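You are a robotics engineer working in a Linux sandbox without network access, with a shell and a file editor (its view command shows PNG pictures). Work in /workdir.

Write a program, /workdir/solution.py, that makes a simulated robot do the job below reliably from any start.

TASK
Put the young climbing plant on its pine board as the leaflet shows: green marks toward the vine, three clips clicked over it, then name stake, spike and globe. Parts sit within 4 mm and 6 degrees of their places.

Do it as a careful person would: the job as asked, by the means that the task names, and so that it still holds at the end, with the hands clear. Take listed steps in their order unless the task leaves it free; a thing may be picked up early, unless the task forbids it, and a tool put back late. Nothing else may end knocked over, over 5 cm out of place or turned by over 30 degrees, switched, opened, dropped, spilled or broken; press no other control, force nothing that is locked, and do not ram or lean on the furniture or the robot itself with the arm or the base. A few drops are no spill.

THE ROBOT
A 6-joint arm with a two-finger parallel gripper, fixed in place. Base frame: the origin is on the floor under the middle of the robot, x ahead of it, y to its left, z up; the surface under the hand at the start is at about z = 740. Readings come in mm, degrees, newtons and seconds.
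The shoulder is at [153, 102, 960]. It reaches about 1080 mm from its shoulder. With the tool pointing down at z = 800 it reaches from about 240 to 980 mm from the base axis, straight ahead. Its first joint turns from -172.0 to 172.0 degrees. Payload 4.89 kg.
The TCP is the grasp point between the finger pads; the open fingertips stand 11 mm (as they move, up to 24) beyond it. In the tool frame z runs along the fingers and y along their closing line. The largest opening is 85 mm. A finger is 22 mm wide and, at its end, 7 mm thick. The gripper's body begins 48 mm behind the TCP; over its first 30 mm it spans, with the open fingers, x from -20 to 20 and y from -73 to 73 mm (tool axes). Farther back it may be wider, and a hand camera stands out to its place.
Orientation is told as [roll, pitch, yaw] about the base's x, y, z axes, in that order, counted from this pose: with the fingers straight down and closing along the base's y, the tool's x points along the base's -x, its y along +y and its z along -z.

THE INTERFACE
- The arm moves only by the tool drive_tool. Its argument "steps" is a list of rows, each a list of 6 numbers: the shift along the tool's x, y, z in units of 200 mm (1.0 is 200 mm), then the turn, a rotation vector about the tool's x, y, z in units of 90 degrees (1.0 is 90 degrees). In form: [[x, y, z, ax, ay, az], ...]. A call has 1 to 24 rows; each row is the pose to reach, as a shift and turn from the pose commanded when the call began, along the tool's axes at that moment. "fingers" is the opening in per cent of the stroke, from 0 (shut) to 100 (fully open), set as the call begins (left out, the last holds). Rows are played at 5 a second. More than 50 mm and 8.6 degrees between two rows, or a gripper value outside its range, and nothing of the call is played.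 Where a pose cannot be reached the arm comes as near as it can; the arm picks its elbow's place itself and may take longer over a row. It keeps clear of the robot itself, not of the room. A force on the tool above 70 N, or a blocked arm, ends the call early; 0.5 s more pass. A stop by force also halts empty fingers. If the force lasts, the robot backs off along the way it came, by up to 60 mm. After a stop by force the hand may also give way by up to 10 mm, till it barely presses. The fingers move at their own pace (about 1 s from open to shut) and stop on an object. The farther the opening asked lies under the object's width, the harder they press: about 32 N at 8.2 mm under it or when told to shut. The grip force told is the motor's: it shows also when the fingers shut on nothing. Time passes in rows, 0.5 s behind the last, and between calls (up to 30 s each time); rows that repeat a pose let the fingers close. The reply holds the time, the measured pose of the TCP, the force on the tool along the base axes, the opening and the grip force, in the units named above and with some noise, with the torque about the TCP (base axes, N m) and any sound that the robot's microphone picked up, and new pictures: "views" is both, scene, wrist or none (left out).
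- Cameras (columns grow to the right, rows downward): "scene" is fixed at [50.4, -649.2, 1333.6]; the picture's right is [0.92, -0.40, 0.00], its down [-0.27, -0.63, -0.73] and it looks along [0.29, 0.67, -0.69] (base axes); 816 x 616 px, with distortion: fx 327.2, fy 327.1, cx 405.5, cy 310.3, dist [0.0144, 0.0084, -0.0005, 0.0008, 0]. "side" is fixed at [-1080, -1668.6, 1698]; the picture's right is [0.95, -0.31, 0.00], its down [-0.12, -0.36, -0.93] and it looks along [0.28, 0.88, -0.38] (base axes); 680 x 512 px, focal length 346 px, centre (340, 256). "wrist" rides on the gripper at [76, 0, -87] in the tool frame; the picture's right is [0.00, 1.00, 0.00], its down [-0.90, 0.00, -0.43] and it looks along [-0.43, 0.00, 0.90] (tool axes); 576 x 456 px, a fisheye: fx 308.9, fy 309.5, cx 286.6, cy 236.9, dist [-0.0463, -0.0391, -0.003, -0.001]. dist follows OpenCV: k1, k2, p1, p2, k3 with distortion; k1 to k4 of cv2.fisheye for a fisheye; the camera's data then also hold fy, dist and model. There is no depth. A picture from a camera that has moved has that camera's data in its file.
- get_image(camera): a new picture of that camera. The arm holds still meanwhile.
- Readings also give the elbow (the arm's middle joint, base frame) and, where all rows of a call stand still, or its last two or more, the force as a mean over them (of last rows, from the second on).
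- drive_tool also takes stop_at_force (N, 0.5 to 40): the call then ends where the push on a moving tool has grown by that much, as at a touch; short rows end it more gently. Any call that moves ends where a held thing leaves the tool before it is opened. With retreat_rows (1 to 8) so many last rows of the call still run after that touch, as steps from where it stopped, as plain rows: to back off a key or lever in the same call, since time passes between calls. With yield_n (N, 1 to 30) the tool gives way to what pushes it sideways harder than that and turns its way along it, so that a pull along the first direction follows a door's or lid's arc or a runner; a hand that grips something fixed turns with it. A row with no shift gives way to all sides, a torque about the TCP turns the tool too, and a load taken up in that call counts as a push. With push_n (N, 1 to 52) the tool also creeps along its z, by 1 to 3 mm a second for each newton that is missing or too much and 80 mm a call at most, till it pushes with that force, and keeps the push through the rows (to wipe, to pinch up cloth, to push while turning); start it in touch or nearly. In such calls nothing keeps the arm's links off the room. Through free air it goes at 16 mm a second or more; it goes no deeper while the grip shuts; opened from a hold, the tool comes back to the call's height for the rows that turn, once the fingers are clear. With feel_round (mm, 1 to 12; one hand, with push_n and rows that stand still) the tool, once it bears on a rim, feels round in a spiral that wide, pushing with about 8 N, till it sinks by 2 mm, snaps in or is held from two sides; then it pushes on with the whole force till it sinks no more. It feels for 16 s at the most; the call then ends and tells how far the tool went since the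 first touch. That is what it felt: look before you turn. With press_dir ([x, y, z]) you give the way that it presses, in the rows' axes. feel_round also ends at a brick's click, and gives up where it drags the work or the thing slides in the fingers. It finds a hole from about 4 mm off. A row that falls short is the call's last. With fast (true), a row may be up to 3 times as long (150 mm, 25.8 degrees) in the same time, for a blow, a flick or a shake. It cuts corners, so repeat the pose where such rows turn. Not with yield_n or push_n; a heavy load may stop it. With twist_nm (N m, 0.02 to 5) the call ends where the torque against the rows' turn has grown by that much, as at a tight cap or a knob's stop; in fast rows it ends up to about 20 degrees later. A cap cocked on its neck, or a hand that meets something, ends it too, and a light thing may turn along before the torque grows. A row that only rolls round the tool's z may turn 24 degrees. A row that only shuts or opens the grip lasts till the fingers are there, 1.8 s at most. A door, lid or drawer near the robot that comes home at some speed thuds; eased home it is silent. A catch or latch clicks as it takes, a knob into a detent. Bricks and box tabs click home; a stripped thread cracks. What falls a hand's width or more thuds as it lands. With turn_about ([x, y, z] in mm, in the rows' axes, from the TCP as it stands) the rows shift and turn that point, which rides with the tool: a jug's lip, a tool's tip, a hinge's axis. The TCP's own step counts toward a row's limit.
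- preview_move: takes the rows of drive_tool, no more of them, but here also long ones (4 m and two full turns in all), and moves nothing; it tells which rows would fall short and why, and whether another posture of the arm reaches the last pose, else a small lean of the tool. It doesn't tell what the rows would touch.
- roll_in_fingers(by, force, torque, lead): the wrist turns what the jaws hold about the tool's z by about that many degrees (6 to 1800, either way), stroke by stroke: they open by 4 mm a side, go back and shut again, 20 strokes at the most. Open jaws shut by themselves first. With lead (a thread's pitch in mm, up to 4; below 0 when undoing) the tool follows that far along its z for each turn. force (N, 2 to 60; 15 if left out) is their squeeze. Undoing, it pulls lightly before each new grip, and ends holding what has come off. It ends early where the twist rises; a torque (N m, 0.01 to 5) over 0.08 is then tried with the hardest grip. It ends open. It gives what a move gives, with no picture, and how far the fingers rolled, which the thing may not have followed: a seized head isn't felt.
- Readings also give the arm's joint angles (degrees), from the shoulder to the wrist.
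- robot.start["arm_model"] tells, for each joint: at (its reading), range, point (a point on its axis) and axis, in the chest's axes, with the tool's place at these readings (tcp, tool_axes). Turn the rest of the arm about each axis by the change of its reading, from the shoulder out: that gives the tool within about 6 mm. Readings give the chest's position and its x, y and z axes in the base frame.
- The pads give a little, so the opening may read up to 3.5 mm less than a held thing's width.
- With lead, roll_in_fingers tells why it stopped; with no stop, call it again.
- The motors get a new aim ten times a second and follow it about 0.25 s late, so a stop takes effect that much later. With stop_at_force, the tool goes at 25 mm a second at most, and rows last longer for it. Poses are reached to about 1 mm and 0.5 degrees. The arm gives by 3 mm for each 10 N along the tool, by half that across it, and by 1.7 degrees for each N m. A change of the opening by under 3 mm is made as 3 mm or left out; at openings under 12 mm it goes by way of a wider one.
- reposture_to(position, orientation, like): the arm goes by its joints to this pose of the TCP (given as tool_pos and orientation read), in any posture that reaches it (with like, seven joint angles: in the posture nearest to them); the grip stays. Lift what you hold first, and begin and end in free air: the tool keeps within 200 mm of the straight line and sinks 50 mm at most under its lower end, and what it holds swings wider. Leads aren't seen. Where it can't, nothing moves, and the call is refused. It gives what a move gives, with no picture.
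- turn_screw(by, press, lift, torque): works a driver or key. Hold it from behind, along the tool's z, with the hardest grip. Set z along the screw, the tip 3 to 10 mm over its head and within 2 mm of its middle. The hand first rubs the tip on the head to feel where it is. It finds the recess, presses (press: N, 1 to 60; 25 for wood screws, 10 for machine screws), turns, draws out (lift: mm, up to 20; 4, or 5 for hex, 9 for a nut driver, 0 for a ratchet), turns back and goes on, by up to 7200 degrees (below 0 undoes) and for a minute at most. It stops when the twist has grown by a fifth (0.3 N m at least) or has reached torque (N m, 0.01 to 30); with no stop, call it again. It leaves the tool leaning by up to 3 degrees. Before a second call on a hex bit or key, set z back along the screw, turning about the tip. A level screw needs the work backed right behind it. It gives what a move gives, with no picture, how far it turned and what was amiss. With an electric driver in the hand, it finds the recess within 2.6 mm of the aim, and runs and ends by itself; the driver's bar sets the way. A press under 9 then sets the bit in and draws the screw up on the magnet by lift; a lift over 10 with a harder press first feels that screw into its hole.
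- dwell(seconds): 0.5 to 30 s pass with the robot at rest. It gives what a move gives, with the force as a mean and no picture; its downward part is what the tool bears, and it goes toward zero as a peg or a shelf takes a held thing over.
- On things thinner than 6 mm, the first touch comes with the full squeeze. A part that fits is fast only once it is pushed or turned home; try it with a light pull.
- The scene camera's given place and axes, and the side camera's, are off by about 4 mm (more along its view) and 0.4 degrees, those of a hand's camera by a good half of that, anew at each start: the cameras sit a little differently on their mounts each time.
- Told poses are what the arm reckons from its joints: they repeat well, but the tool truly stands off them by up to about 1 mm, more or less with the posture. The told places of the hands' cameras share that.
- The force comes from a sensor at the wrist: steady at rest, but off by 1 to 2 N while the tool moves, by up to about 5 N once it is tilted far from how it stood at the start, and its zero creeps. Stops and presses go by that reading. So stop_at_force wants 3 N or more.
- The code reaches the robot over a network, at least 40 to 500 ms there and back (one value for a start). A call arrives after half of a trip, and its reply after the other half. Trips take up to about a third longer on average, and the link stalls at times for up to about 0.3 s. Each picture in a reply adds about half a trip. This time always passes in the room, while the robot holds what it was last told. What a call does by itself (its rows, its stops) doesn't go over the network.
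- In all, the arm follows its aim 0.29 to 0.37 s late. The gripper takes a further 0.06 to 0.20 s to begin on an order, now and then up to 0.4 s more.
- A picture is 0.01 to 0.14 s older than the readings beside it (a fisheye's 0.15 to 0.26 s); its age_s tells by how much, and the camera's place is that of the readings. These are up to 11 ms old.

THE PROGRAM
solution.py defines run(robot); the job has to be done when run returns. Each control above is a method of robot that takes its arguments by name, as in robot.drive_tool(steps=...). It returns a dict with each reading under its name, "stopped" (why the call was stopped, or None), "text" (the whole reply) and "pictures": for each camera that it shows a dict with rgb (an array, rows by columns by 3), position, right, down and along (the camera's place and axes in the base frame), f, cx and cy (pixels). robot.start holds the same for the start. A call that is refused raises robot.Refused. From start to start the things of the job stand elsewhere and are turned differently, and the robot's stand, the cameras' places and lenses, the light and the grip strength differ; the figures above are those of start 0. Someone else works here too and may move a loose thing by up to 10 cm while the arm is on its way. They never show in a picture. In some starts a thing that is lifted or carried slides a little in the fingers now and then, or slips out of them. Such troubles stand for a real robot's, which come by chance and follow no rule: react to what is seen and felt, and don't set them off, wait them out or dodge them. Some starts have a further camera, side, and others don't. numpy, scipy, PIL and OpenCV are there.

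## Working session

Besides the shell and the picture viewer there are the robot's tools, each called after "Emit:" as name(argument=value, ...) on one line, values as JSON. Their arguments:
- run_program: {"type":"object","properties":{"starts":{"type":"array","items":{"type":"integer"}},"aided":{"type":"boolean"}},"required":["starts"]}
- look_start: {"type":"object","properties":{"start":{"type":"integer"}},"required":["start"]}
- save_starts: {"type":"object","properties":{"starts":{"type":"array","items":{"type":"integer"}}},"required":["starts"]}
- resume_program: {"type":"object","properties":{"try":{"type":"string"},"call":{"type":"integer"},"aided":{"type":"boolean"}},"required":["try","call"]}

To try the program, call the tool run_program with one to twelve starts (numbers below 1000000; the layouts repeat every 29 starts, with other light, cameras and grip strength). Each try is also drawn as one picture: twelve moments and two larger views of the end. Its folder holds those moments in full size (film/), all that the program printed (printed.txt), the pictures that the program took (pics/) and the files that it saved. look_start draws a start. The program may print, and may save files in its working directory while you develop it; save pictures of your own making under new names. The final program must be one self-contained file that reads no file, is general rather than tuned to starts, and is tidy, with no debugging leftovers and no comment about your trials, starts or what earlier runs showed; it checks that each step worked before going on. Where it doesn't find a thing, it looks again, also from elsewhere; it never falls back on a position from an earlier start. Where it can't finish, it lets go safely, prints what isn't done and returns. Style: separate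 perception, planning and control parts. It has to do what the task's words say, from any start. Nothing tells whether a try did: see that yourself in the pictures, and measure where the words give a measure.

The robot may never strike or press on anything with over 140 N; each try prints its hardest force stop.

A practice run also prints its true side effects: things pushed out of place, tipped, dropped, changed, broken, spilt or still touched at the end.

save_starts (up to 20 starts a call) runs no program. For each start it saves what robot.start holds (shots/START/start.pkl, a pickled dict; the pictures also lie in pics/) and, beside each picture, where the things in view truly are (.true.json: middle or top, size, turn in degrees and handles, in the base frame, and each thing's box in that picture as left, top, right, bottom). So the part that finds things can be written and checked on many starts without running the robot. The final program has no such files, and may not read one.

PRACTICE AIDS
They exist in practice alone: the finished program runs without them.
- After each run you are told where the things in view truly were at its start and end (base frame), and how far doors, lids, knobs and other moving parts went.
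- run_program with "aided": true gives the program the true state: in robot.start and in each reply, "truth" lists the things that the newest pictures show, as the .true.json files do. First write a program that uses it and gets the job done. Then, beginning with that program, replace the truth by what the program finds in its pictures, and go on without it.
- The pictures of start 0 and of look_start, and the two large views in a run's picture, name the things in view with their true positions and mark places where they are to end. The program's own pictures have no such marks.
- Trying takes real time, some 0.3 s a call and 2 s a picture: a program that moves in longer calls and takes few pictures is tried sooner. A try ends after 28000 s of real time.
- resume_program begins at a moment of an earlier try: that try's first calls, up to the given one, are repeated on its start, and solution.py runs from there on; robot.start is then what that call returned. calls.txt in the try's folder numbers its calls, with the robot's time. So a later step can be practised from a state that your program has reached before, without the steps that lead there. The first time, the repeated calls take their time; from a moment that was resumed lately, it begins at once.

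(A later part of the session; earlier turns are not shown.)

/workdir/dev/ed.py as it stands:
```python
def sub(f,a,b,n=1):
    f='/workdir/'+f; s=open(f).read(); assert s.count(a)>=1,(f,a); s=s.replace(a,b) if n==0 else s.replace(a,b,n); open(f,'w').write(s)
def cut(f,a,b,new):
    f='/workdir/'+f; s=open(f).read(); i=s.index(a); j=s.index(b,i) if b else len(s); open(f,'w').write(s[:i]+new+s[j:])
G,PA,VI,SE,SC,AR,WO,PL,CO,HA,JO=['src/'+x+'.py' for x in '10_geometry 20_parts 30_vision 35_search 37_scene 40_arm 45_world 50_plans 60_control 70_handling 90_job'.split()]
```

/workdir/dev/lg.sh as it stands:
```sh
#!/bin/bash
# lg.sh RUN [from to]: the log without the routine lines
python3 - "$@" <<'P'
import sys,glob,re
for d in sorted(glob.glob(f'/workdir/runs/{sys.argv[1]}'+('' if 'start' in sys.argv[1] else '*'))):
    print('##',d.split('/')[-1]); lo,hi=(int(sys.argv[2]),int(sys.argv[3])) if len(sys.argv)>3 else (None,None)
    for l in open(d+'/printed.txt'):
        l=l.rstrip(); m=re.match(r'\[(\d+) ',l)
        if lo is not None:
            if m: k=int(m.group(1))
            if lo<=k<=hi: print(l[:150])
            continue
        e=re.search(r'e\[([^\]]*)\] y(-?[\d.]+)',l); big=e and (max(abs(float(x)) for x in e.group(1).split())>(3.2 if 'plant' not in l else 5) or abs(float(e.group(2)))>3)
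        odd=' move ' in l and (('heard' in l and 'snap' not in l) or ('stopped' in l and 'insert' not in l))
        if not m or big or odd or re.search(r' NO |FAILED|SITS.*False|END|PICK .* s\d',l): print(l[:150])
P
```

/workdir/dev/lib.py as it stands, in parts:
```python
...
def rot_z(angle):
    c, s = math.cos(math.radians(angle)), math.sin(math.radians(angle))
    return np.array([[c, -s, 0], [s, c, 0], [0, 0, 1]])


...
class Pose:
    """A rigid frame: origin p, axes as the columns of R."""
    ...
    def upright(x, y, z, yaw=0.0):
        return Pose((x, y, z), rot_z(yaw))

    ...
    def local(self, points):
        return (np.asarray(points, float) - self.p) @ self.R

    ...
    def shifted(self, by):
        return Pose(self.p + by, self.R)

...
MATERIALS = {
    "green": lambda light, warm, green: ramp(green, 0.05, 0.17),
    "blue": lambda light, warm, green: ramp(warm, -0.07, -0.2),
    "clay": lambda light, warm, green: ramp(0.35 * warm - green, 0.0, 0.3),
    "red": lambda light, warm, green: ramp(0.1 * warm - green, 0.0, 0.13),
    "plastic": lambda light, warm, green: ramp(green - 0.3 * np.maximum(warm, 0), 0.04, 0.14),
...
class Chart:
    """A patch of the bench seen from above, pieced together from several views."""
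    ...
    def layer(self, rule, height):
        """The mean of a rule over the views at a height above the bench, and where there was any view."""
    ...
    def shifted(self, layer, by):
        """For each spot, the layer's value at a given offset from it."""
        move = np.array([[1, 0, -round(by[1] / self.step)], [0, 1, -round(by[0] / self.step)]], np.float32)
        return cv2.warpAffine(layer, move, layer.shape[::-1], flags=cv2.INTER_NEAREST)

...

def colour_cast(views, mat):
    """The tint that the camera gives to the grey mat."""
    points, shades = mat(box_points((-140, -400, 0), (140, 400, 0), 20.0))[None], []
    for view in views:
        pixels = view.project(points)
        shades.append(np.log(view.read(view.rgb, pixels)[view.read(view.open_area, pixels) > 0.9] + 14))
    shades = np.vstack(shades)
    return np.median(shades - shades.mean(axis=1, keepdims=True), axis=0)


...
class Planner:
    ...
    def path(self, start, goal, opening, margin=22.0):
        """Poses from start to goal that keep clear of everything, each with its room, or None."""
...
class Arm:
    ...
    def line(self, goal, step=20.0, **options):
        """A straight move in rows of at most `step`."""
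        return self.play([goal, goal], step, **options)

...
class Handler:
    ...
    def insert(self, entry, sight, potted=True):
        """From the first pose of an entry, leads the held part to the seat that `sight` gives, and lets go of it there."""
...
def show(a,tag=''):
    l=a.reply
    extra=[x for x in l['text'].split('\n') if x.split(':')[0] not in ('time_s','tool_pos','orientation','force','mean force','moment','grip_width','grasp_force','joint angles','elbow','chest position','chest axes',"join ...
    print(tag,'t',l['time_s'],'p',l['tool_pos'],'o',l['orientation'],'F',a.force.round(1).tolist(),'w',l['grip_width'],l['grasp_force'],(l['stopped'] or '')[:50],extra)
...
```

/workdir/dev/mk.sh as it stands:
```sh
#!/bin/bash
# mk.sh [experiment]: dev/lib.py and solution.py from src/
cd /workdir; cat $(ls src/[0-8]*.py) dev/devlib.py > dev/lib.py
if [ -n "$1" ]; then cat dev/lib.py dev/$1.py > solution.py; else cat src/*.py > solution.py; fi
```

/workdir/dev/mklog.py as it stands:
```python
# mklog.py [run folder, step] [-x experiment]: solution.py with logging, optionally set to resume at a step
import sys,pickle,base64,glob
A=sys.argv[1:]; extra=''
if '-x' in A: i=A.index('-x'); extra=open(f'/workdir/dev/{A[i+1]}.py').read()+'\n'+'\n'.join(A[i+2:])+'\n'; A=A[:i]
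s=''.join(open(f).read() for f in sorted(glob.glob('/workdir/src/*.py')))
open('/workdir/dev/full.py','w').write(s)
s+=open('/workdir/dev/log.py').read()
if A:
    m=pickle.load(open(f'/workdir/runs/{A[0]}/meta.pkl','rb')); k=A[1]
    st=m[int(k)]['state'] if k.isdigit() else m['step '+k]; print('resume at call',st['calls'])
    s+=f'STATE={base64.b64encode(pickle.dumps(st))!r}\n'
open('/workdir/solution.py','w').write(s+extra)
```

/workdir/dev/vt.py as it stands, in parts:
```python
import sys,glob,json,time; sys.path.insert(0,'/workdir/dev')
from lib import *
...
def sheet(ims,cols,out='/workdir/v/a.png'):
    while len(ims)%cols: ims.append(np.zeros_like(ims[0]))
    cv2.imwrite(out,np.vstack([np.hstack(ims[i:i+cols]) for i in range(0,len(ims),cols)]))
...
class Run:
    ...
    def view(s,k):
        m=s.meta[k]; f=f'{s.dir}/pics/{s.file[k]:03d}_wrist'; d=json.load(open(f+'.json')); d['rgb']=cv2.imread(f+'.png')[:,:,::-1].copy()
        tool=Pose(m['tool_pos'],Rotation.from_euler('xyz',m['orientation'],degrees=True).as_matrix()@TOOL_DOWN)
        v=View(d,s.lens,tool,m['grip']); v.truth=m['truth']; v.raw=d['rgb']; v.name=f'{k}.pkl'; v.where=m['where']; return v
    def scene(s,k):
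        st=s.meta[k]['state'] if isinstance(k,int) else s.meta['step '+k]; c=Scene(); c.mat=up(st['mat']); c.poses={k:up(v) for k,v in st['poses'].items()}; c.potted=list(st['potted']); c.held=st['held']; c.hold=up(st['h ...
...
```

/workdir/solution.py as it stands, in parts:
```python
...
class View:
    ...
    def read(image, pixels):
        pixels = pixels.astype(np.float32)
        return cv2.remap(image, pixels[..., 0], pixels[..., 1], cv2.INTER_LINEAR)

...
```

View /workdir/v/a.png

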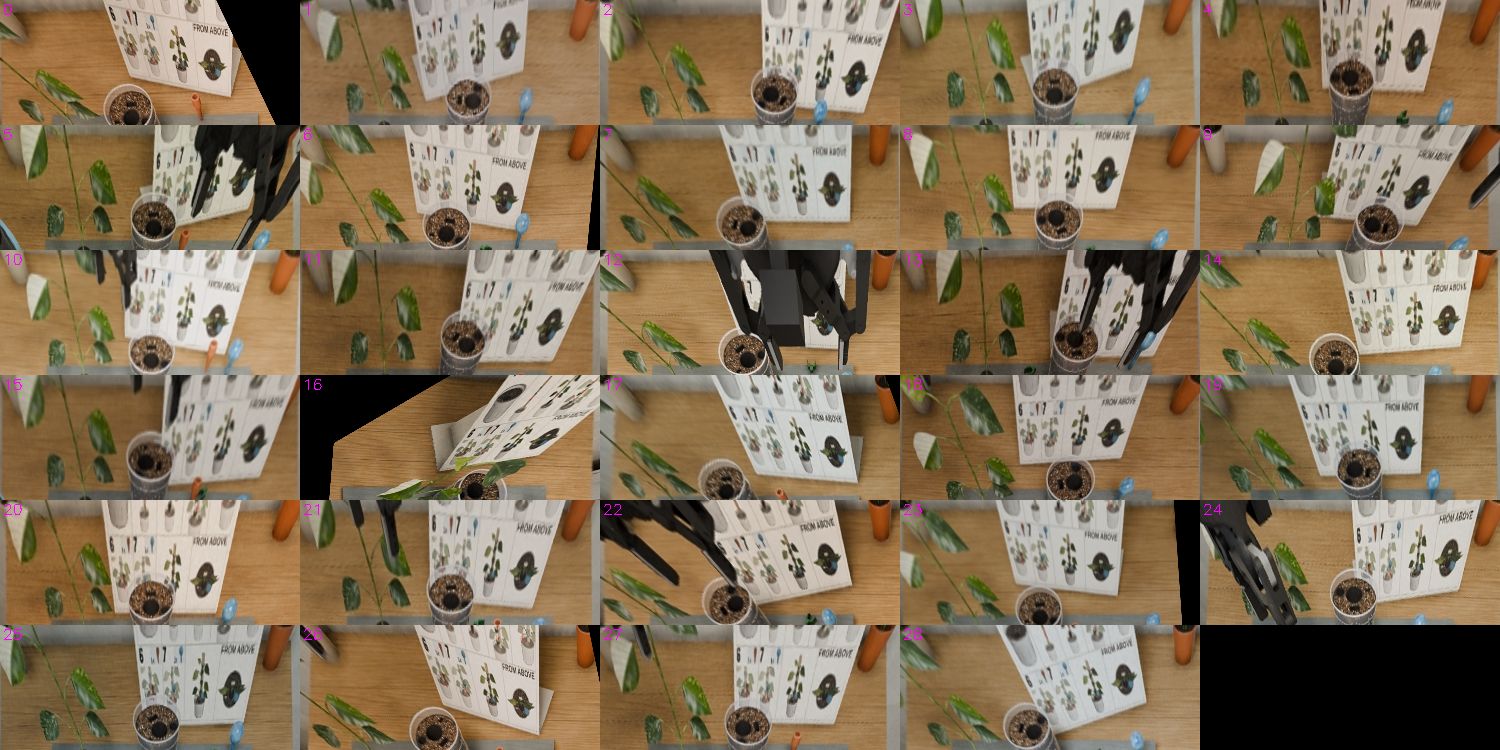

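```bash
cd /workdir && python3 dev/mklog.py && python3 -c "import ast;ast.parse(open('solution.py').read())"
```

```text
(no output)
```

Emit:
run_program(starts=[13,14,15,16,17,18,19,20], aided=true)

```text
start 13: the program ran to its end; ended at 733 s after 403 calls; force stops 0; side effects: none; picture: runs/053_start13/film.png
truly, at the start (base frame, mm): filled nursery pot middle [807.0, -131.0, 811.0], turned 140.0 degrees; notched pine board middle [510.0, -57.0, 767.0], turned 44.0 degrees; young climbing plant middle [587.0, 76.0, 918.0], turned -46.0 degrees; white name stake middle [914.0, -444.0, 797.0], turned -46.0 degrees; clay watering spike middle [875.0, -405.0, 788.0], turned -24.0 degrees; blue watering globe middle [1058.0, -270.0, 797.0], turned 97.0 degrees; green vine clip middle [766.0, 4.0, 756.0], turned 77.0 degrees; green vine clip middle [852.0, -302.0, 756.0], turned 123.0 degrees; green vine clip middle [790.0, -305.0, 756.0], turned -72.0 degrees
truly, at the end (base frame, mm): filled nursery pot middle [800.0, -120.0, 811.0], turned -22.0 degrees; notched pine board middle [811.0, -92.0, 979.0], turned -21.0 degrees; young climbing plant middle [798.0, -128.0, 980.0], turned -25.0 degrees; white name stake middle [743.0, -133.0, 868.0], turned -22.0 degrees; clay watering spike middle [833.0, -163.0, 843.0], turned 45.0 degrees; blue watering globe middle [834.0, -164.0, 892.0], turned 129.0 degrees; green vine clip middle [806.0, -104.0, 1064.0], turned -21.0 degrees; green vine clip middle [806.0, -104.0, 994.0], turned -21.0 degrees; green vine clip middle [806.0, -104.0, 924.0], turned -21.0 degrees
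truly, parts that move: mailer right front ear turns from 90 (shut) to 0 (open) degrees: -0 at the start, -0 to -0 on the way, -0 at the end; mailer right inner wall turns from 90 (shut) to 0 (open) degrees: 0 at the start, 0 to 0 on the way, 0 at the end; mailer right outer wall turns from 90 (shut) to 0 (open) degrees: -0 at the start, -0 to -0 on the way, -0 at the end; mailer front wall turns from 90 (shut) to 0 (open) degrees: 0 at the start, 0 to 0 on the way, 0 at the end; mailer left front ear turns from 90 (shut) to 0 (open) degrees: -0 at the start, -0 to -0 on the way, -0 at the end; mailer left inner wall turns from 90 (shut) to 0 (open) degrees: 0 at the start, 0 to 0 on the way, 0 at the end; mailer left outer wall turns from 90 (shut) to 0 (open) degrees: -0 at the start, -0 to -0 on the way, -0 at the end
ve line<insert<seat F [0.  2.2 1.5] w 47.5 g 10.8 p [825.8, -170.3, 947.6] 
[399 725s]  move line<insert<seat F [0.2 2.9 3.3] w 47.5 g 10.7 p [826.4, -170.3, 922.5] stopped in row 8: the force on the tool changed by as much as was aske
[400 726s]  move grip<release<insert F [0.  2.7 3.1] w 56.8 g 0.0 p [826.4, -170.3, 922.5] 
[402 728s] track pot ok 0.71/96 e[0.5 1.8 0.8] y0.9 t0/0 sits<seat
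[402 728s] track spike ok 0.99/45 e[ 0.5  0.7 -0.8] y0.0 t1/0 sits<seat
[402 728s] track globe ok 0.93/111 e[ 0.5  1.5 -0.7] y0.0 t1/0 sits<seat
[402 728s] SITS globe True [0.5 0.8]
[403 733s] END cpu 73

start 14: the program ran to its end; ended at 751 s after 394 calls; force stops 0; side effects: none; picture: runs/053_start14/film.png
truly, at the start (base frame, mm): filled nursery pot middle [575.0, -260.0, 811.0], turned -90.0 degrees; notched pine board middle [420.0, -50.0, 767.0], turned 0.0 degrees; young climbing plant middle [568.0, -10.0, 918.0], turned -90.0 degrees; white name stake middle [438.0, -610.0, 797.0], turned -90.0 degrees; clay watering spike middle [450.0, -717.0, 754.0], turned -176.0 degrees; blue watering globe middle [569.0, -598.0, 797.0], turned 139.0 degrees; green vine clip middle [478.0, -409.0, 756.0], turned -13.0 degrees; green vine clip middle [513.0, -499.0, 756.0], turned 96.0 degrees; green vine clip middle [396.0, -441.0, 756.0], turned 164.0 degrees; staking kit board middle [530.0, -260.0, 761.0], turned -90.0 degrees
truly, at the end (base frame, mm): filled nursery pot middle [575.0, -262.0, 811.0], turned -32.0 degrees; notched pine board middle [591.0, -237.0, 979.0], turned -31.0 degrees; young climbing plant middle [570.0, -269.0, 980.0], turned -31.0 degrees; white name stake middle [519.0, -266.0, 868.0], turned -32.0 degrees; clay watering spike middle [602.0, -310.0, 843.0], turned 23.0 degrees; blue watering globe middle [602.0, -310.0, 892.0], turned -122.0 degrees; green vine clip middle [584.0, -247.0, 924.0], turned -31.0 degrees; green vine clip middle [584.0, -248.0, 994.0], turned -31.0 degrees; green vine clip middle [584.0, -248.0, 1064.0], turned -31.0 degrees
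truly, parts that move: mailer right front ear turns from 90 (shut) to 0 (open) degrees: -0 at the start, -0 to -0 on the way, -0 at the end; mailer front wall turns from 90 (shut) to 0 (open) degrees: 0 at the start, 0 to 0 on the way, 0 at the end; mailer right inner wall turns from 90 (shut) to 0 (open) degrees: 0 at the start, 0 to 0 on the way, 0 at the end; mailer right outer wall turns from 90 (shut) to 0 (open) degrees: -0 at the start, -0 to -0 on the way, -0 at the end; mailer left inner wall turns from 90 (shut) to 0 (open) degrees: 0 at the start, 0 to 0 on the way, 0 at the end; mailer left outer wall turns from 90 (shut) to 0 (open) degrees: -0 at the start, -0 to -0 on the way, -0 at the end
rt<seat F [-2.1 -1.5 -0.3] w 47.6 g 14.8 p [592.3, -317.3, 946.0] 
[390 742s]  move line<insert<seat F [-2.5 -0.5  1.1] w 47.6 g 15.4 p [592.4, -317.3, 921.1] stopped in row 9: the force on the tool changed by as much as was aske
[391 744s]  move grip<release<insert F [-2.2 -0.5  0.9] w 56.3 g 0.1 p [592.4, -317.3, 921.1] 
[393 746s] track pot ok 0.93/56 e[ 1.   1.  -0.5] y1.4 t0/0 sits<seat
[393 746s] track spike ok 0.95/42 e[-0.3 -0.3 -1.5] y0.0 t1/0 sits<seat
[393 746s] track globe ok 0.83/116 e[ 1.8  1.3 -1.2] y0.0 t3/0 sits<seat
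[393 746s] SITS globe True [0.8 2.9]
[394 750s] END cpu 80

start 15: the program ran to its end; ended at 817 s after 453 calls; force stops 0; side effects: none; picture: runs/053_start15/film.png
truly, at the start (base frame, mm): filled nursery pot middle [674.0, 45.0, 811.0], turned -149.0 degrees; notched pine board middle [403.0, 49.0, 767.0], turned 45.0 degrees; young climbing plant middle [479.0, 182.0, 918.0], turned -45.0 degrees; white name stake middle [812.0, -334.0, 797.0], turned -45.0 degrees; clay watering spike middle [798.0, -78.0, 788.0], turned -110.0 degrees; blue watering globe middle [847.0, -246.0, 797.0], turned -129.0 degrees; green vine clip middle [753.0, -385.0, 754.0], turned 151.0 degrees; green vine clip middle [764.0, -229.0, 756.0], turned 124.0 degrees; green vine clip middle [877.0, -68.0, 756.0], turned 87.0 degrees; staking kit board middle [629.0, -21.0, 761.0], turned -45.0 degrees
truly, at the end (base frame, mm): filled nursery pot middle [669.0, 49.0, 811.0], turned 0.0 degrees; notched pine board middle [668.0, 79.0, 979.0], turned 0.0 degrees; young climbing plant middle [669.0, 40.0, 980.0], turned 1.0 degrees; white name stake middle [622.0, 15.0, 868.0], turned 0.0 degrees; clay watering spike middle [717.0, 21.0, 843.0], turned -52.0 degrees; blue watering globe middle [717.0, 22.0, 892.0], turned -29.0 degrees; green vine clip middle [669.0, 66.0, 994.0], turned 0.0 degrees; green vine clip middle [669.0, 66.0, 1064.0], turned 0.0 degrees; green vine clip middle [669.0, 66.0, 924.0], turned 0.0 degrees
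line<insert<seat F [-0.5  1.4 -0.1] w 47.6 g 12.0 p [713.2, 11.2, 951.1] 
[449 808s]  move line<insert<seat F [-0.3  1.5  2.1] w 47.6 g 11.8 p [713.3, 11.7, 926.9] stopped in row 8: the force on the tool changed by as much as was aske
[450 810s]  move grip<release<insert F [-0.5  1.5  1.4] w 56.8 g 0.1 p [713.3, 11.7, 926.9] 
[452 812s] track pot ok 0.87/63 e[0.3 1.  0.2] y0.8 t0/0 sits<seat
[452 812s] track spike ok 0.95/45 e[-0.1 -0.2 -0.9] y0.0 t1/0 sits<seat
[452 812s] track globe ok 0.89/119 e[ 1.3  1.8 -1.2] y0.0 t4/0 sits<seat
[452 812s] SITS globe True [0.7 3.7]
[453 817s] END cpu 70

start 16: the program ran to its end; ended at 702 s after 354 calls; force stops 0; side effects: none; picture: runs/053_start16/film.png
truly, at the start (base frame, mm): filled nursery pot middle [611.0, 248.0, 811.0], turned 168.0 degrees; notched pine board middle [330.0, 250.0, 767.0], turned 47.0 degrees; young climbing plant middle [401.0, 386.0, 918.0], turned -43.0 degrees; white name stake middle [755.0, -116.0, 797.0], turned -43.0 degrees; clay watering spike middle [659.0, 37.0, 788.0], turned -104.0 degrees; blue watering globe middle [836.0, -8.0, 797.0], turned 152.0 degrees; green vine clip middle [738.0, 34.0, 756.0], turned 60.0 degrees; green vine clip middle [544.0, 47.0, 756.0], turned -53.0 degrees; green vine clip middle [626.0, -64.0, 756.0], turned -61.0 degrees; staking kit board middle [559.0, 189.0, 761.0], turned -43.0 degrees
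truly, at the end (base frame, mm): filled nursery pot middle [609.0, 250.0, 811.0], turned 24.0 degrees; notched pine board middle [597.0, 276.0, 979.0], turned 25.0 degrees; young climbing plant middle [613.0, 242.0, 980.0], turned 25.0 degrees; white name stake middle [579.0, 200.0, 868.0], turned 25.0 degrees; clay watering spike middle [664.0, 244.0, 843.0], turned 21.0 degrees; blue watering globe middle [664.0, 245.0, 892.0], turned -100.0 degrees; green vine clip middle [602.0, 265.0, 994.0], turned 25.0 degrees; green vine clip middle [602.0, 265.0, 924.0], turned 25.0 degrees; green vine clip middle [602.0, 265.0, 1064.0], turned 25.0 degrees
insert<seat F [-1.1  1.4  7.9] w 47.6 g 10.1 p [664.8, 231.9, 920.5] stopped in row 9: the force on the tool changed by as much as was aske
[351 695s]  move grip<release<insert F [-1.6  1.4  7.3] w 56.8 g 0.0 p [664.8, 231.9, 920.5] 
[353 697s] track pot ok 0.96/51 e[ 0.4  1.2 -0.1] y0.4 t0/0 sits<seat
[353 697s] track spike ok 1.0/38 e[ 0.1  1.  -0.9] y0.0 t0/0 sits<seat
[353 697s] track globe ok 0.84/118 e[-0.1  3.1 -0.6] y0.0 t3/0 sits<seat
[353 697s] SITS globe True [0.7 3.2]
[354 702s]  move rise<stand_clear F [-0.1 -0.5  0.3] w 56.8 g 0.0 p [599.9, 157.8, 1260.4] 
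[354 702s] END cpu 77

start 17: the program ran to its end; ended at 661 s after 340 calls; force stops 0; side effects: none; picture: runs/053_start17/film.png
truly, at the start (base frame, mm): filled nursery pot middle [456.0, 501.0, 811.0], turned -43.0 degrees; notched pine board middle [197.0, 533.0, 767.0], turned 47.0 degrees; young climbing plant middle [270.0, 668.0, 918.0], turned -43.0 degrees; white name stake middle [617.0, 161.0, 797.0], turned -43.0 degrees; clay watering spike middle [590.0, 411.0, 788.0], turned 123.0 degrees; blue watering globe middle [723.0, 190.0, 797.0], turned 47.0 degrees; green vine clip middle [267.0, 539.0, 756.0], turned -121.0 degrees; green vine clip middle [308.0, 532.0, 756.0], turned 44.0 degrees; green vine clip middle [594.0, 76.0, 753.0], turned 138.0 degrees; staking kit board middle [425.0, 468.0, 761.0], turned -43.0 degrees
truly, at the end (base frame, mm): filled nursery pot middle [457.0, 502.0, 811.0], turned 51.0 degrees; notched pine board middle [434.0, 520.0, 979.0], turned 51.0 degrees; young climbing plant middle [463.0, 496.0, 980.0], turned 51.0 degrees; white name stake middle [453.0, 444.0, 868.0], turned 51.0 degrees; clay watering spike middle [508.0, 522.0, 843.0], turned -168.0 degrees; blue watering globe middle [507.0, 522.0, 892.0], turned 167.0 degrees; green vine clip middle [444.0, 512.0, 994.0], turned 51.0 degrees; green vine clip middle [444.0, 512.0, 924.0], turned 51.0 degrees; green vine clip middle [444.0, 512.0, 1064.0], turned 51.0 degrees
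truly, parts that move: mailer left front ear turns from 90 (shut) to 0 (open) degrees: -0 at the start, -0 to -0 on the way, -0 at the end; mailer front wall turns from 90 (shut) to 0 (open) degrees: 0 at the start, 0 to 0 on the way, 0 at the end; mailer left outer wall turns from 90 (shut) to 0 (open) degrees: -0 at the start, -0 to -0 on the way, -0 at the end; mailer left inner wall turns from 90 (shut) to 0 (open) degrees: 0 at the start, 0 to 0 on the way, 0 at the end; mailer right front ear turns from 90 (shut) to 0 (open) degrees: -0 at the start, -0 to -0 on the way, -0 at the end; mailer right inner wall turns from 90 (shut) to 0 (open) degrees: 0 at the start, 0 to 0 on the way, 0 at the end; mailer right outer wall turns from 90 (shut) to 0 (open) degrees: -0 at the start, -0 to -0 on the way, -0 at the end
nsert<seat F [-0.8  2.3 -0.9] w 47.7 g 19.1 p [513.5, 511.4, 943.5] 
[336 651s]  move line<insert<seat F [-0.2  2.4  1.4] w 47.7 g 19.8 p [513.8, 511.6, 920.4] stopped in row 8: the force on the tool changed by as much as was aske
[337 653s]  move grip<release<insert F [-0.7  2.2  0.3] w 56.3 g 0.0 p [513.7, 511.6, 920.4] 
[339 656s] track pot ok 0.98/48 e[-0.4  1.2  0.9] y0.3 t0/0 sits<seat
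[339 656s] track spike ok 0.95/38 e[ 0.1 -0.1 -0.5] y0.0 t0/0 sits<seat
[339 656s] track globe ok 0.89/117 e[-1.   2.7 -0.1] y0.0 t4/0 sits<seat
[339 656s] SITS globe True [1.  3.6]
[340 661s] END cpu 69

start 18: the program ran to its end; ended at 802 s after 374 calls; force stops 0; side effects: none; picture: runs/053_start18/film.png
truly, at the start (base frame, mm): filled nursery pot middle [510.0, -614.0, 811.0], turned 9.0 degrees; notched pine board middle [320.0, -350.0, 767.0], turned 0.0 degrees; young climbing plant middle [468.0, -310.0, 918.0], turned -90.0 degrees; white name stake middle [338.0, -910.0, 797.0], turned -90.0 degrees; clay watering spike middle [430.0, -761.0, 788.0], turned -34.0 degrees; blue watering globe middle [534.0, -828.0, 797.0], turned -37.0 degrees; green vine clip middle [385.0, -438.0, 756.0], turned -89.0 degrees; green vine clip middle [278.0, -685.0, 756.0], turned 112.0 degrees; green vine clip middle [377.0, -708.0, 756.0], turned 142.0 degrees
truly, at the end (base frame, mm): filled nursery pot middle [509.0, -612.0, 811.0], turned -54.0 degrees; notched pine board middle [533.0, -594.0, 979.0], turned -53.0 degrees; young climbing plant middle [503.0, -617.0, 980.0], turned -53.0 degrees; white name stake middle [454.0, -594.0, 868.0], turned -54.0 degrees; clay watering spike middle [514.0, -667.0, 843.0], turned 21.0 degrees; blue watering globe middle [514.0, -668.0, 892.0], turned 9.0 degrees; green vine clip middle [522.0, -602.0, 924.0], turned -53.0 degrees; green vine clip middle [522.0, -602.0, 1064.0], turned -53.0 degrees; green vine clip middle [522.0, -602.0, 994.0], turned -53.0 degrees
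nsert<seat F [ 1.6 -2.9 -2.4] w 47.6 g 14.1 p [505.3, -669.5, 932.5] stopped in row 9: the force on the tool changed by as much as was aske
[371 794s]  move grip<release<insert F [ 1.4 -2.9 -3.4] w 56.4 g 0.1 p [505.3, -669.4, 932.5] 
[373 797s] track pot ok 0.82/62 e[0.7 0.1 0.6] y1.0 t0/0 sits<seat
[373 797s] track spike ok 0.86/44 e[ 0.4 -0.3 -1. ] y0.0 t1/0 sits<seat
[373 797s] track globe ok 0.81/116 e[ 2.1  0.6 -0.7] y0.0 t2/0 sits<seat
[373 797s] SITS globe True [0.8 1.8]
[374 802s]  move rise<stand_clear F [-0.2  0.2 -0.7] w 56.4 g 0.1 p [341.5, -517.8, 1260.1] 
[374 802s] END cpu 69

start 19: the program ran to its end; ended at 686 s after 376 calls; force stops 0; side effects: none; picture: runs/053_start19/film.png
truly, at the start (base frame, mm): filled nursery pot middle [774.0, -58.0, 811.0], turned -149.0 degrees; notched pine board middle [446.0, 9.0, 767.0], turned 44.0 degrees; young climbing plant middle [524.0, 141.0, 918.0], turned -46.0 degrees; white name stake middle [851.0, -379.0, 797.0], turned -46.0 degrees; clay watering spike middle [777.0, -235.0, 788.0], turned -34.0 degrees; blue watering globe middle [966.0, -230.0, 797.0], turned 145.0 degrees; green vine clip middle [837.0, -470.0, 754.0], turned -117.0 degrees; green vine clip middle [695.0, -205.0, 756.0], turned 21.0 degrees; green vine clip middle [617.0, -206.0, 756.0], turned 85.0 degrees
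truly, at the end (base frame, mm): filled nursery pot middle [774.0, -56.0, 811.0], turned -6.0 degrees; notched pine board middle [777.0, -27.0, 979.0], turned -6.0 degrees; young climbing plant middle [774.0, -64.0, 980.0], turned -6.0 degrees; white name stake middle [725.0, -83.0, 868.0], turned -6.0 degrees; clay watering spike middle [818.0, -88.0, 843.0], turned 63.0 degrees; blue watering globe middle [818.0, -87.0, 892.0], turned -152.0 degrees; green vine clip middle [776.0, -39.0, 1064.0], turned -6.0 degrees; green vine clip middle [776.0, -39.0, 924.0], turned -6.0 degrees; green vine clip middle [776.0, -39.0, 994.0], turned -6.0 degrees
truly, parts that move: mailer right front ear turns from 90 (shut) to 0 (open) degrees: -0 at the start, -0 to -0 on the way, -0 at the end; mailer front wall turns from 90 (shut) to 0 (open) degrees: 0 at the start, 0 to 0 on the way, 0 at the end; mailer left front ear turns from 90 (shut) to 0 (open) degrees: -0 at the start, -0 to -0 on the way, -0 at the end
<insert<seat F [ 2.  -1.8 -3.2] w 47.6 g 15.0 p [812.3, -98.5, 919.8] stopped in row 8: the force on the tool changed by as much as was aske
[373 680s]  move grip<release<insert F [ 1.6 -2.  -3.9] w 56.4 g 0.1 p [812.2, -98.5, 919.8] 
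[375 682s] track pot ok 0.96/52 e[0.4 0.2 0.2] y0.7 t0/0 sits<seat
[375 682s] track spike ok 0.93/42 e[ 0.1 -0.5 -1.6] y0.0 t1/0 sits<seat
[375 682s] track globe ok 0.88/114 e[ 0.7  1.3 -1.4] y0.0 t3/0 sits<seat
[375 682s] SITS globe True [0.4 3.1]
[376 686s]  move rise<stand_clear F [ 0.4  0.8 -0.7] w 56.4 g 0.0 p [608.8, -114.8, 1259.7] 
[376 686s] END cpu 72

start 20: the program ran to its end; ended at 784 s after 356 calls; force stops 0; side effects: none; picture: runs/053_start20/film.png
truly, at the start (base frame, mm): filled nursery pot middle [767.0, -95.0, 811.0], turned -45.0 degrees; notched pine board middle [509.0, -57.0, 767.0], turned 45.0 degrees; young climbing plant middle [586.0, 76.0, 918.0], turned -45.0 degrees; white name stake middle [918.0, -440.0, 797.0], turned -45.0 degrees; clay watering spike middle [663.0, -238.0, 788.0], turned -90.0 degrees; blue watering globe middle [985.0, -275.0, 797.0], turned -91.0 degrees; green vine clip middle [814.0, -246.0, 756.0], turned -68.0 degrees; green vine clip middle [830.0, -182.0, 756.0], turned -64.0 degrees; green vine clip middle [810.0, -378.0, 756.0], turned 106.0 degrees; staking kit board middle [735.0, -127.0, 761.0], turned -45.0 degrees
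truly, at the end (base frame, mm): filled nursery pot middle [769.0, -95.0, 811.0], turned -9.0 degrees; notched pine board middle [774.0, -66.0, 979.0], turned -9.0 degrees; young climbing plant middle [768.0, -103.0, 980.0], turned -9.0 degrees; white name stake middle [717.0, -121.0, 868.0], turned -9.0 degrees; clay watering spike middle [811.0, -131.0, 843.0], turned 20.0 degrees; blue watering globe middle [811.0, -131.0, 892.0], turned -30.0 degrees; green vine clip middle [772.0, -79.0, 924.0], turned -9.0 degrees; green vine clip middle [772.0, -79.0, 994.0], turned -9.0 degrees; green vine clip middle [772.0, -79.0, 1064.0], turned -9.0 degrees
truly, parts that move: mailer right front ear turns from 90 (shut) to 0 (open) degrees: -0 at the start, -0 to -0 on the way, -0 at the end; mailer front wall turns from 90 (shut) to 0 (open) degrees: 0 at the start, 0 to 0 on the way, 0 at the end; mailer right outer wall turns from 90 (shut) to 0 (open) degrees: -0 at the start, -0 to -0 on the way, -0 at the end; mailer right inner wall turns from 90 (shut) to 0 (open) degrees: 0 at the start, 0 to 0 on the way, 0 at the end; mailer left front ear turns from 90 (shut) to 0 (open) degrees: -0 at the start, -0 to -0 on the way, -0 at the end; mailer left inner wall turns from 90 (shut) to 0 (open) degrees: 0 at the start, 0 to 0 on the way, 0 at the end
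insert<seat F [-1.2  1.9 -0.7] w 47.5 g 13.2 p [806.1, -138.6, 950.6] 
[352 773s]  move line<insert<seat F [-0.7  2.1  1.2] w 47.5 g 12.8 p [806.3, -138.4, 927.0] stopped in row 9: the force on the tool changed by as much as was aske
[353 775s]  move grip<release<insert F [-1.2  2.   0.3] w 56.7 g 0.1 p [806.2, -138.4, 927.0] 
[355 778s] track pot ok 0.79/70 e[0.9 2.2 0.8] y1.1 t0/0 sits<seat
[355 778s] track spike ok 1.0/46 e[ 0.9  2.5 -0.9] y0.0 t1/0 sits<seat
[355 778s] track globe ok 0.78/117 e[ 1.4  3.7 -0.6] y0.0 t2/0 sits<seat
[355 778s] SITS globe True [0.6 1.6]
[356 783s] END cpu 72
```

```bash
cd /workdir && ls runs/053_start13; dev/lg.sh 053 | cut -c1-135; for d in runs/053_*; do echo $d $(grep -c snap $d/printed.txt); done
```

```text
calls.txt
film
film.png
meta.pkl
pics
printed.txt
solution.py
## 053_start13
[33 85s] PICK clip 2 s1 tilt 0 room 12
[136 267s] track board ok 0.82/55 e[0.8 4.9 0.1] y0.4 t89/90 sits<seat
[179 354s] track pot ok 0.64/202 e[-0.5  4.7 -2.3] y2.2 t0/2 sight_seat<is_home
[219 431s] PICK clip 3 s5 tilt 0 room 13
[272 519s] track clip 3 ok 0.97/75 e[ 1.3  3.8 -1.6] y0.1 t89/90 sits<seat
[290 566s] PICK spike s0 tilt 0 room 20
[403 733s] END cpu 73

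## 053_start14
[29 72s] PICK clip 1 s3 tilt 0 room 29
[50 110s] PICK clip 2 s1 tilt 0 room 30
[63 136s] track spike ok 0.93/42 e[-0.9 -3.8 -2. ] y0.0 t86/89 follow<put_down
[130 273s] track clip 1 NO 0.34/204 e[ 45.9 -19.3   0.1] y6.3 t90/90 pick<pick
[130 273s] PICK FAILED
[132 279s] track clip 1 NO 0.21/132 e[ 45.9 -19.3   0.1] y6.3 t90/90 look_closely<locate
[188 384s] track spike ok 0.72/81 e[ 3.4  4.2 -2.7] y0.0 t94/89 follow<pick
[310 607s] PICK spike s6 tilt 0 room 52
[394 750s] END cpu 80

## 053_start15
[30 71s] PICK clip 2 s1 tilt 0 room 28
[226 450s] PICK clip 3 s1 tilt 0 room 27
[453 817s] END cpu 70

## 053_start16
[11 18s] find clip 3 ok 0.71/53 e[-1.8 -0.7 -4.1] y-2.6 t82/90 find_bench
[30 77s] PICK clip 1 s15 tilt 0 room 12
[51 118s] PICK clip 2 s0 tilt 0 room 48
[126 260s] track clip 3 ok 0.97/77 e[ 5.1 -3.1 -3.3] y-1.0 t87/90 follow<pick
[172 360s] track clip 3 ok 0.95/55 e[-11.3   8.5  -6.4] y-0.6 t86/90 follow<pick
[179 370s] track spike ok 1.0/80 e[-3.2  3.6 -2.3] y0.0 t0/0 follow<pick
[203 414s] track clip 2 ok 0.95/139 e[ 3.5 -0.3  0.1] y-0.2 t89/90 click<fit_clip
[354 702s] END cpu 77

## 053_start17
[30 74s] PICK clip 1 s30 tilt 0 room 14
[105 217s] track plant ok 0.69/96 e[2.8 2.2 1.1] y3.4 t1/0 sits<seat
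[142 286s] track clip 1 ok 0.65/93 e[-3.5  0.1  0.2] y7.1 t87/89 click<fit_clip
[278 554s] track stake ok 0.81/115 e[ 1.9 -1.3  0. ] y-3.1 t7/4 sits<seat
[340 661s] END cpu 69

## 053_start18
[11 21s] find stake ok 0.99/54 e[-3.8  1.3  1.5] y-0.2 t3/3 find_bench
[29 80s] PICK clip 1 s0 tilt 0 room 22
[49 124s] PICK clip 2 s27 tilt 0 room 14
[69 163s] PICK clip 3 s0 tilt 0 room 52
[224 496s] track clip 2 ok 0.69/143 e[-0.6 -3.4 -0.1] y0.1 t87/89 click<fit_clip
[374 802s] END cpu 69

## 053_start19
[11 17s] find clip 3 ok 0.89/72 e[ 1.9 -2.5 -5.8] y-3.0 t63/94 find_bench
[30 72s] PICK clip 1 s1 tilt 0 room 14
[51 112s] PICK clip 2 s1 tilt 0 room 28
[90 186s] weigh board 0.91/124 e[-0.4  0.1 -2.1] y3.5 t90/90 d [ 0.1  0.4 -0.5 -0.   0.2 -1.3] insert<seat
[215 414s] track clip 3 ok 0.98/180 e[-0.4 -1.3 -3.5] y-3.6 t64/98 look_closely<locate
[221 425s] track clip 3 ok 0.8/88 e[-0.4 -1.1 -2.8] y-3.8 t62/98 refind<locate
[221 425s] PICK clip 3 s80 tilt 0 room 3
[224 432s] track clip 3 ok 0.88/122 e[-0.4 -1.  -2.8] y-3.8 t62/98 pick<pick
[231 443s] weigh clip 3 0.97/188 e[ 0.2 -3.1 -3.4] y-1.6 t62/97 d [ 1.2 -2.5  0.4  0.2  0.8  1.1] pick<pick
[376 686s] END cpu 72

## 053_start20
[35 98s] FALLEN clip 3 NO 0.68/93  refind<locate
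[35 98s] PICK clip 3 s44 tilt 0 room 8
[120 290s] track board ok 0.93/32 e[ 0.8  3.3 -0.7] y1.3 t90/90 sight_seat<insert
[185 424s] track clip 2 ok 0.92/80 e[ 0.9  4.9 -1.3] y0.1 t88/89 sits<seat
[199 464s] PICK clip 3 s1 tilt 0 room 56
[250 564s] track clip 3 ok 0.84/82 e[ 0.6  4.3 -1.7] y-0.1 t90/90 sits<seat
[355 778s] track globe ok 0.78/117 e[ 1.4  3.7 -0.6] y0.0 t2/0 sits<seat
[356 783s] END cpu 72

runs/053_start13 3
runs/053_start14 3
runs/053_start15 3
runs/053_start16 3
runs/053_start17 3
runs/053_start18 3
runs/053_start19 3
runs/053_start20 3
```

```bash
cd /workdir/dev && cat > /tmp/e.py <<'E'
from ed import *
sub(SE,'''def colour_cast(views, mat):''','''def find_leaflet(views, mat):
    """The middle of the lower edge of the leaflet that leans behind the mat, x away from the mat; None where it doesn't show."""
    chart = Chart(views, mat, (280, -80), (160, 480), 4.0)
    wood, seen = (layer.astype(np.float32) for layer in chart.layer(MATERIALS["wood"], 0))
    edge = [((-8, y, 0), (10, y, 0)) for y in np.linspace(-200, 200, 21)]
    edge += [((10, side * 226, 0), (10, side * 194, 0)) for side in (-1, 1)] * 3
    best = (0.45, None)
    for yaw in np.arange(-20, 21, 1.5):
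        score = sum((chart.shifted(wood, outer) - chart.shifted(wood, inner)) * chart.shifted(seen, inner)
                    for outer, inner in np.array(edge) @ rot_z(yaw).T) / len(edge)
        index = np.unravel_index(np.argmax(score), score.shape)
        if score[index] > best[0]:
            best = float(score[index]), mat @ Pose.upright(*chart.spots[index], yaw)
    return best[1]


def colour_cast(views, mat):''')
E
PYTHONPATH=. python3 /tmp/e.py; cd ..; dev/mk.sh; cat > v/t18.py <<'E'
import sys,os; sys.path.insert(0,'/workdir/dev')
from vt import *
ims=[]
for d in sorted(glob.glob('/workdir/runs/05[23]*')+glob.glob('/workdir/runs/040*')):
    R=Run(d.split('/')[-1]); ks=[k for k in R.keys if 'survey<find_bench' in R.meta[k]['where']]; V=[R.view(k) for k in ks]; M=R.scene('pot').mat
    t=time.process_time(); Lf=find_leaflet(V,M); t=time.process_time()-t
    c=Chart(V,M,(280,-80),(160,480),4.0); w=c.layer(lambda l,w,g:l,0)[0]; im=cv2.cvtColor(np.clip(128+w*110,0,255).astype(np.uint8),cv2.COLOR_GRAY2BGR); im[...,2]=np.clip(im[...,2]+60*c.layer(MATERIALS['wood'],0)[0],0,255)
    if Lf:
        p=(M.local(Lf([(0,-210,0),(0,210,0)]))[:,:2]-(120,-560))/4; cv2.line(im,tuple(p[0,::-1].astype(int)),tuple(p[1,::-1].astype(int)),(255,0,0),1)
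        print(R.n,M.local(Lf.p),round(Lf.yaw-M.yaw,1),f'{t:.1f}s')
    else: print(R.n,None)
    cv2.putText(im,str(R.n),(2,12),0,.4,(0,255,0),1); ims.append(cv2.resize(im,None,fx=1.3,fy=1.3))
sheet(ims,4)
E
python3 v/t18.py
```

```text
2 [ 212. -264.   -9.] -5.0 0.8s
4 [ 276. -108.   -9.] -2.0 0.4s
5 [ 252. -232.   -9.] 14.5 0.3s
6 [248. -52.  -9.] -12.5 0.2s
7 [ 244. -200.   -9.] -2.0 0.2s
8 [296. -60.  -9.] -0.5 0.2s
1 [ 296. -104.   -9.] 17.5 0.2s
10 [ 248. -108.   -9.] -9.5 0.2s
11 [ 204. -248.   -9.] -0.5 0.2s
12 [ 244. -164.   -9.] -5.0 0.2s
3 [ 296. -144.   -9.] 19.0 0.3s
4 [ 280. -104.   -9.] -3.5 0.3s
7 [ 244. -200.   -9.] -2.0 0.2s
9 [ 256. -108.   -9.] -6.5 0.2s
13 [ 192. -224.   -9.] -0.5 0.2s
14 [ 224. -256.   -9.] 4.0 0.2s
15 [ 212. -248.   -9.] 7.0 0.3s
16 [ 260. -196.   -9.] 10.0 0.4s
17 [ 240. -208.   -9.] -6.5 0.3s
18 [280. -88.  -9.] 4.0 0.2s
19 [228. -84.  -9.] 1.0 0.2s
20 [188. -64.  -9.] -2.0 0.2s
```

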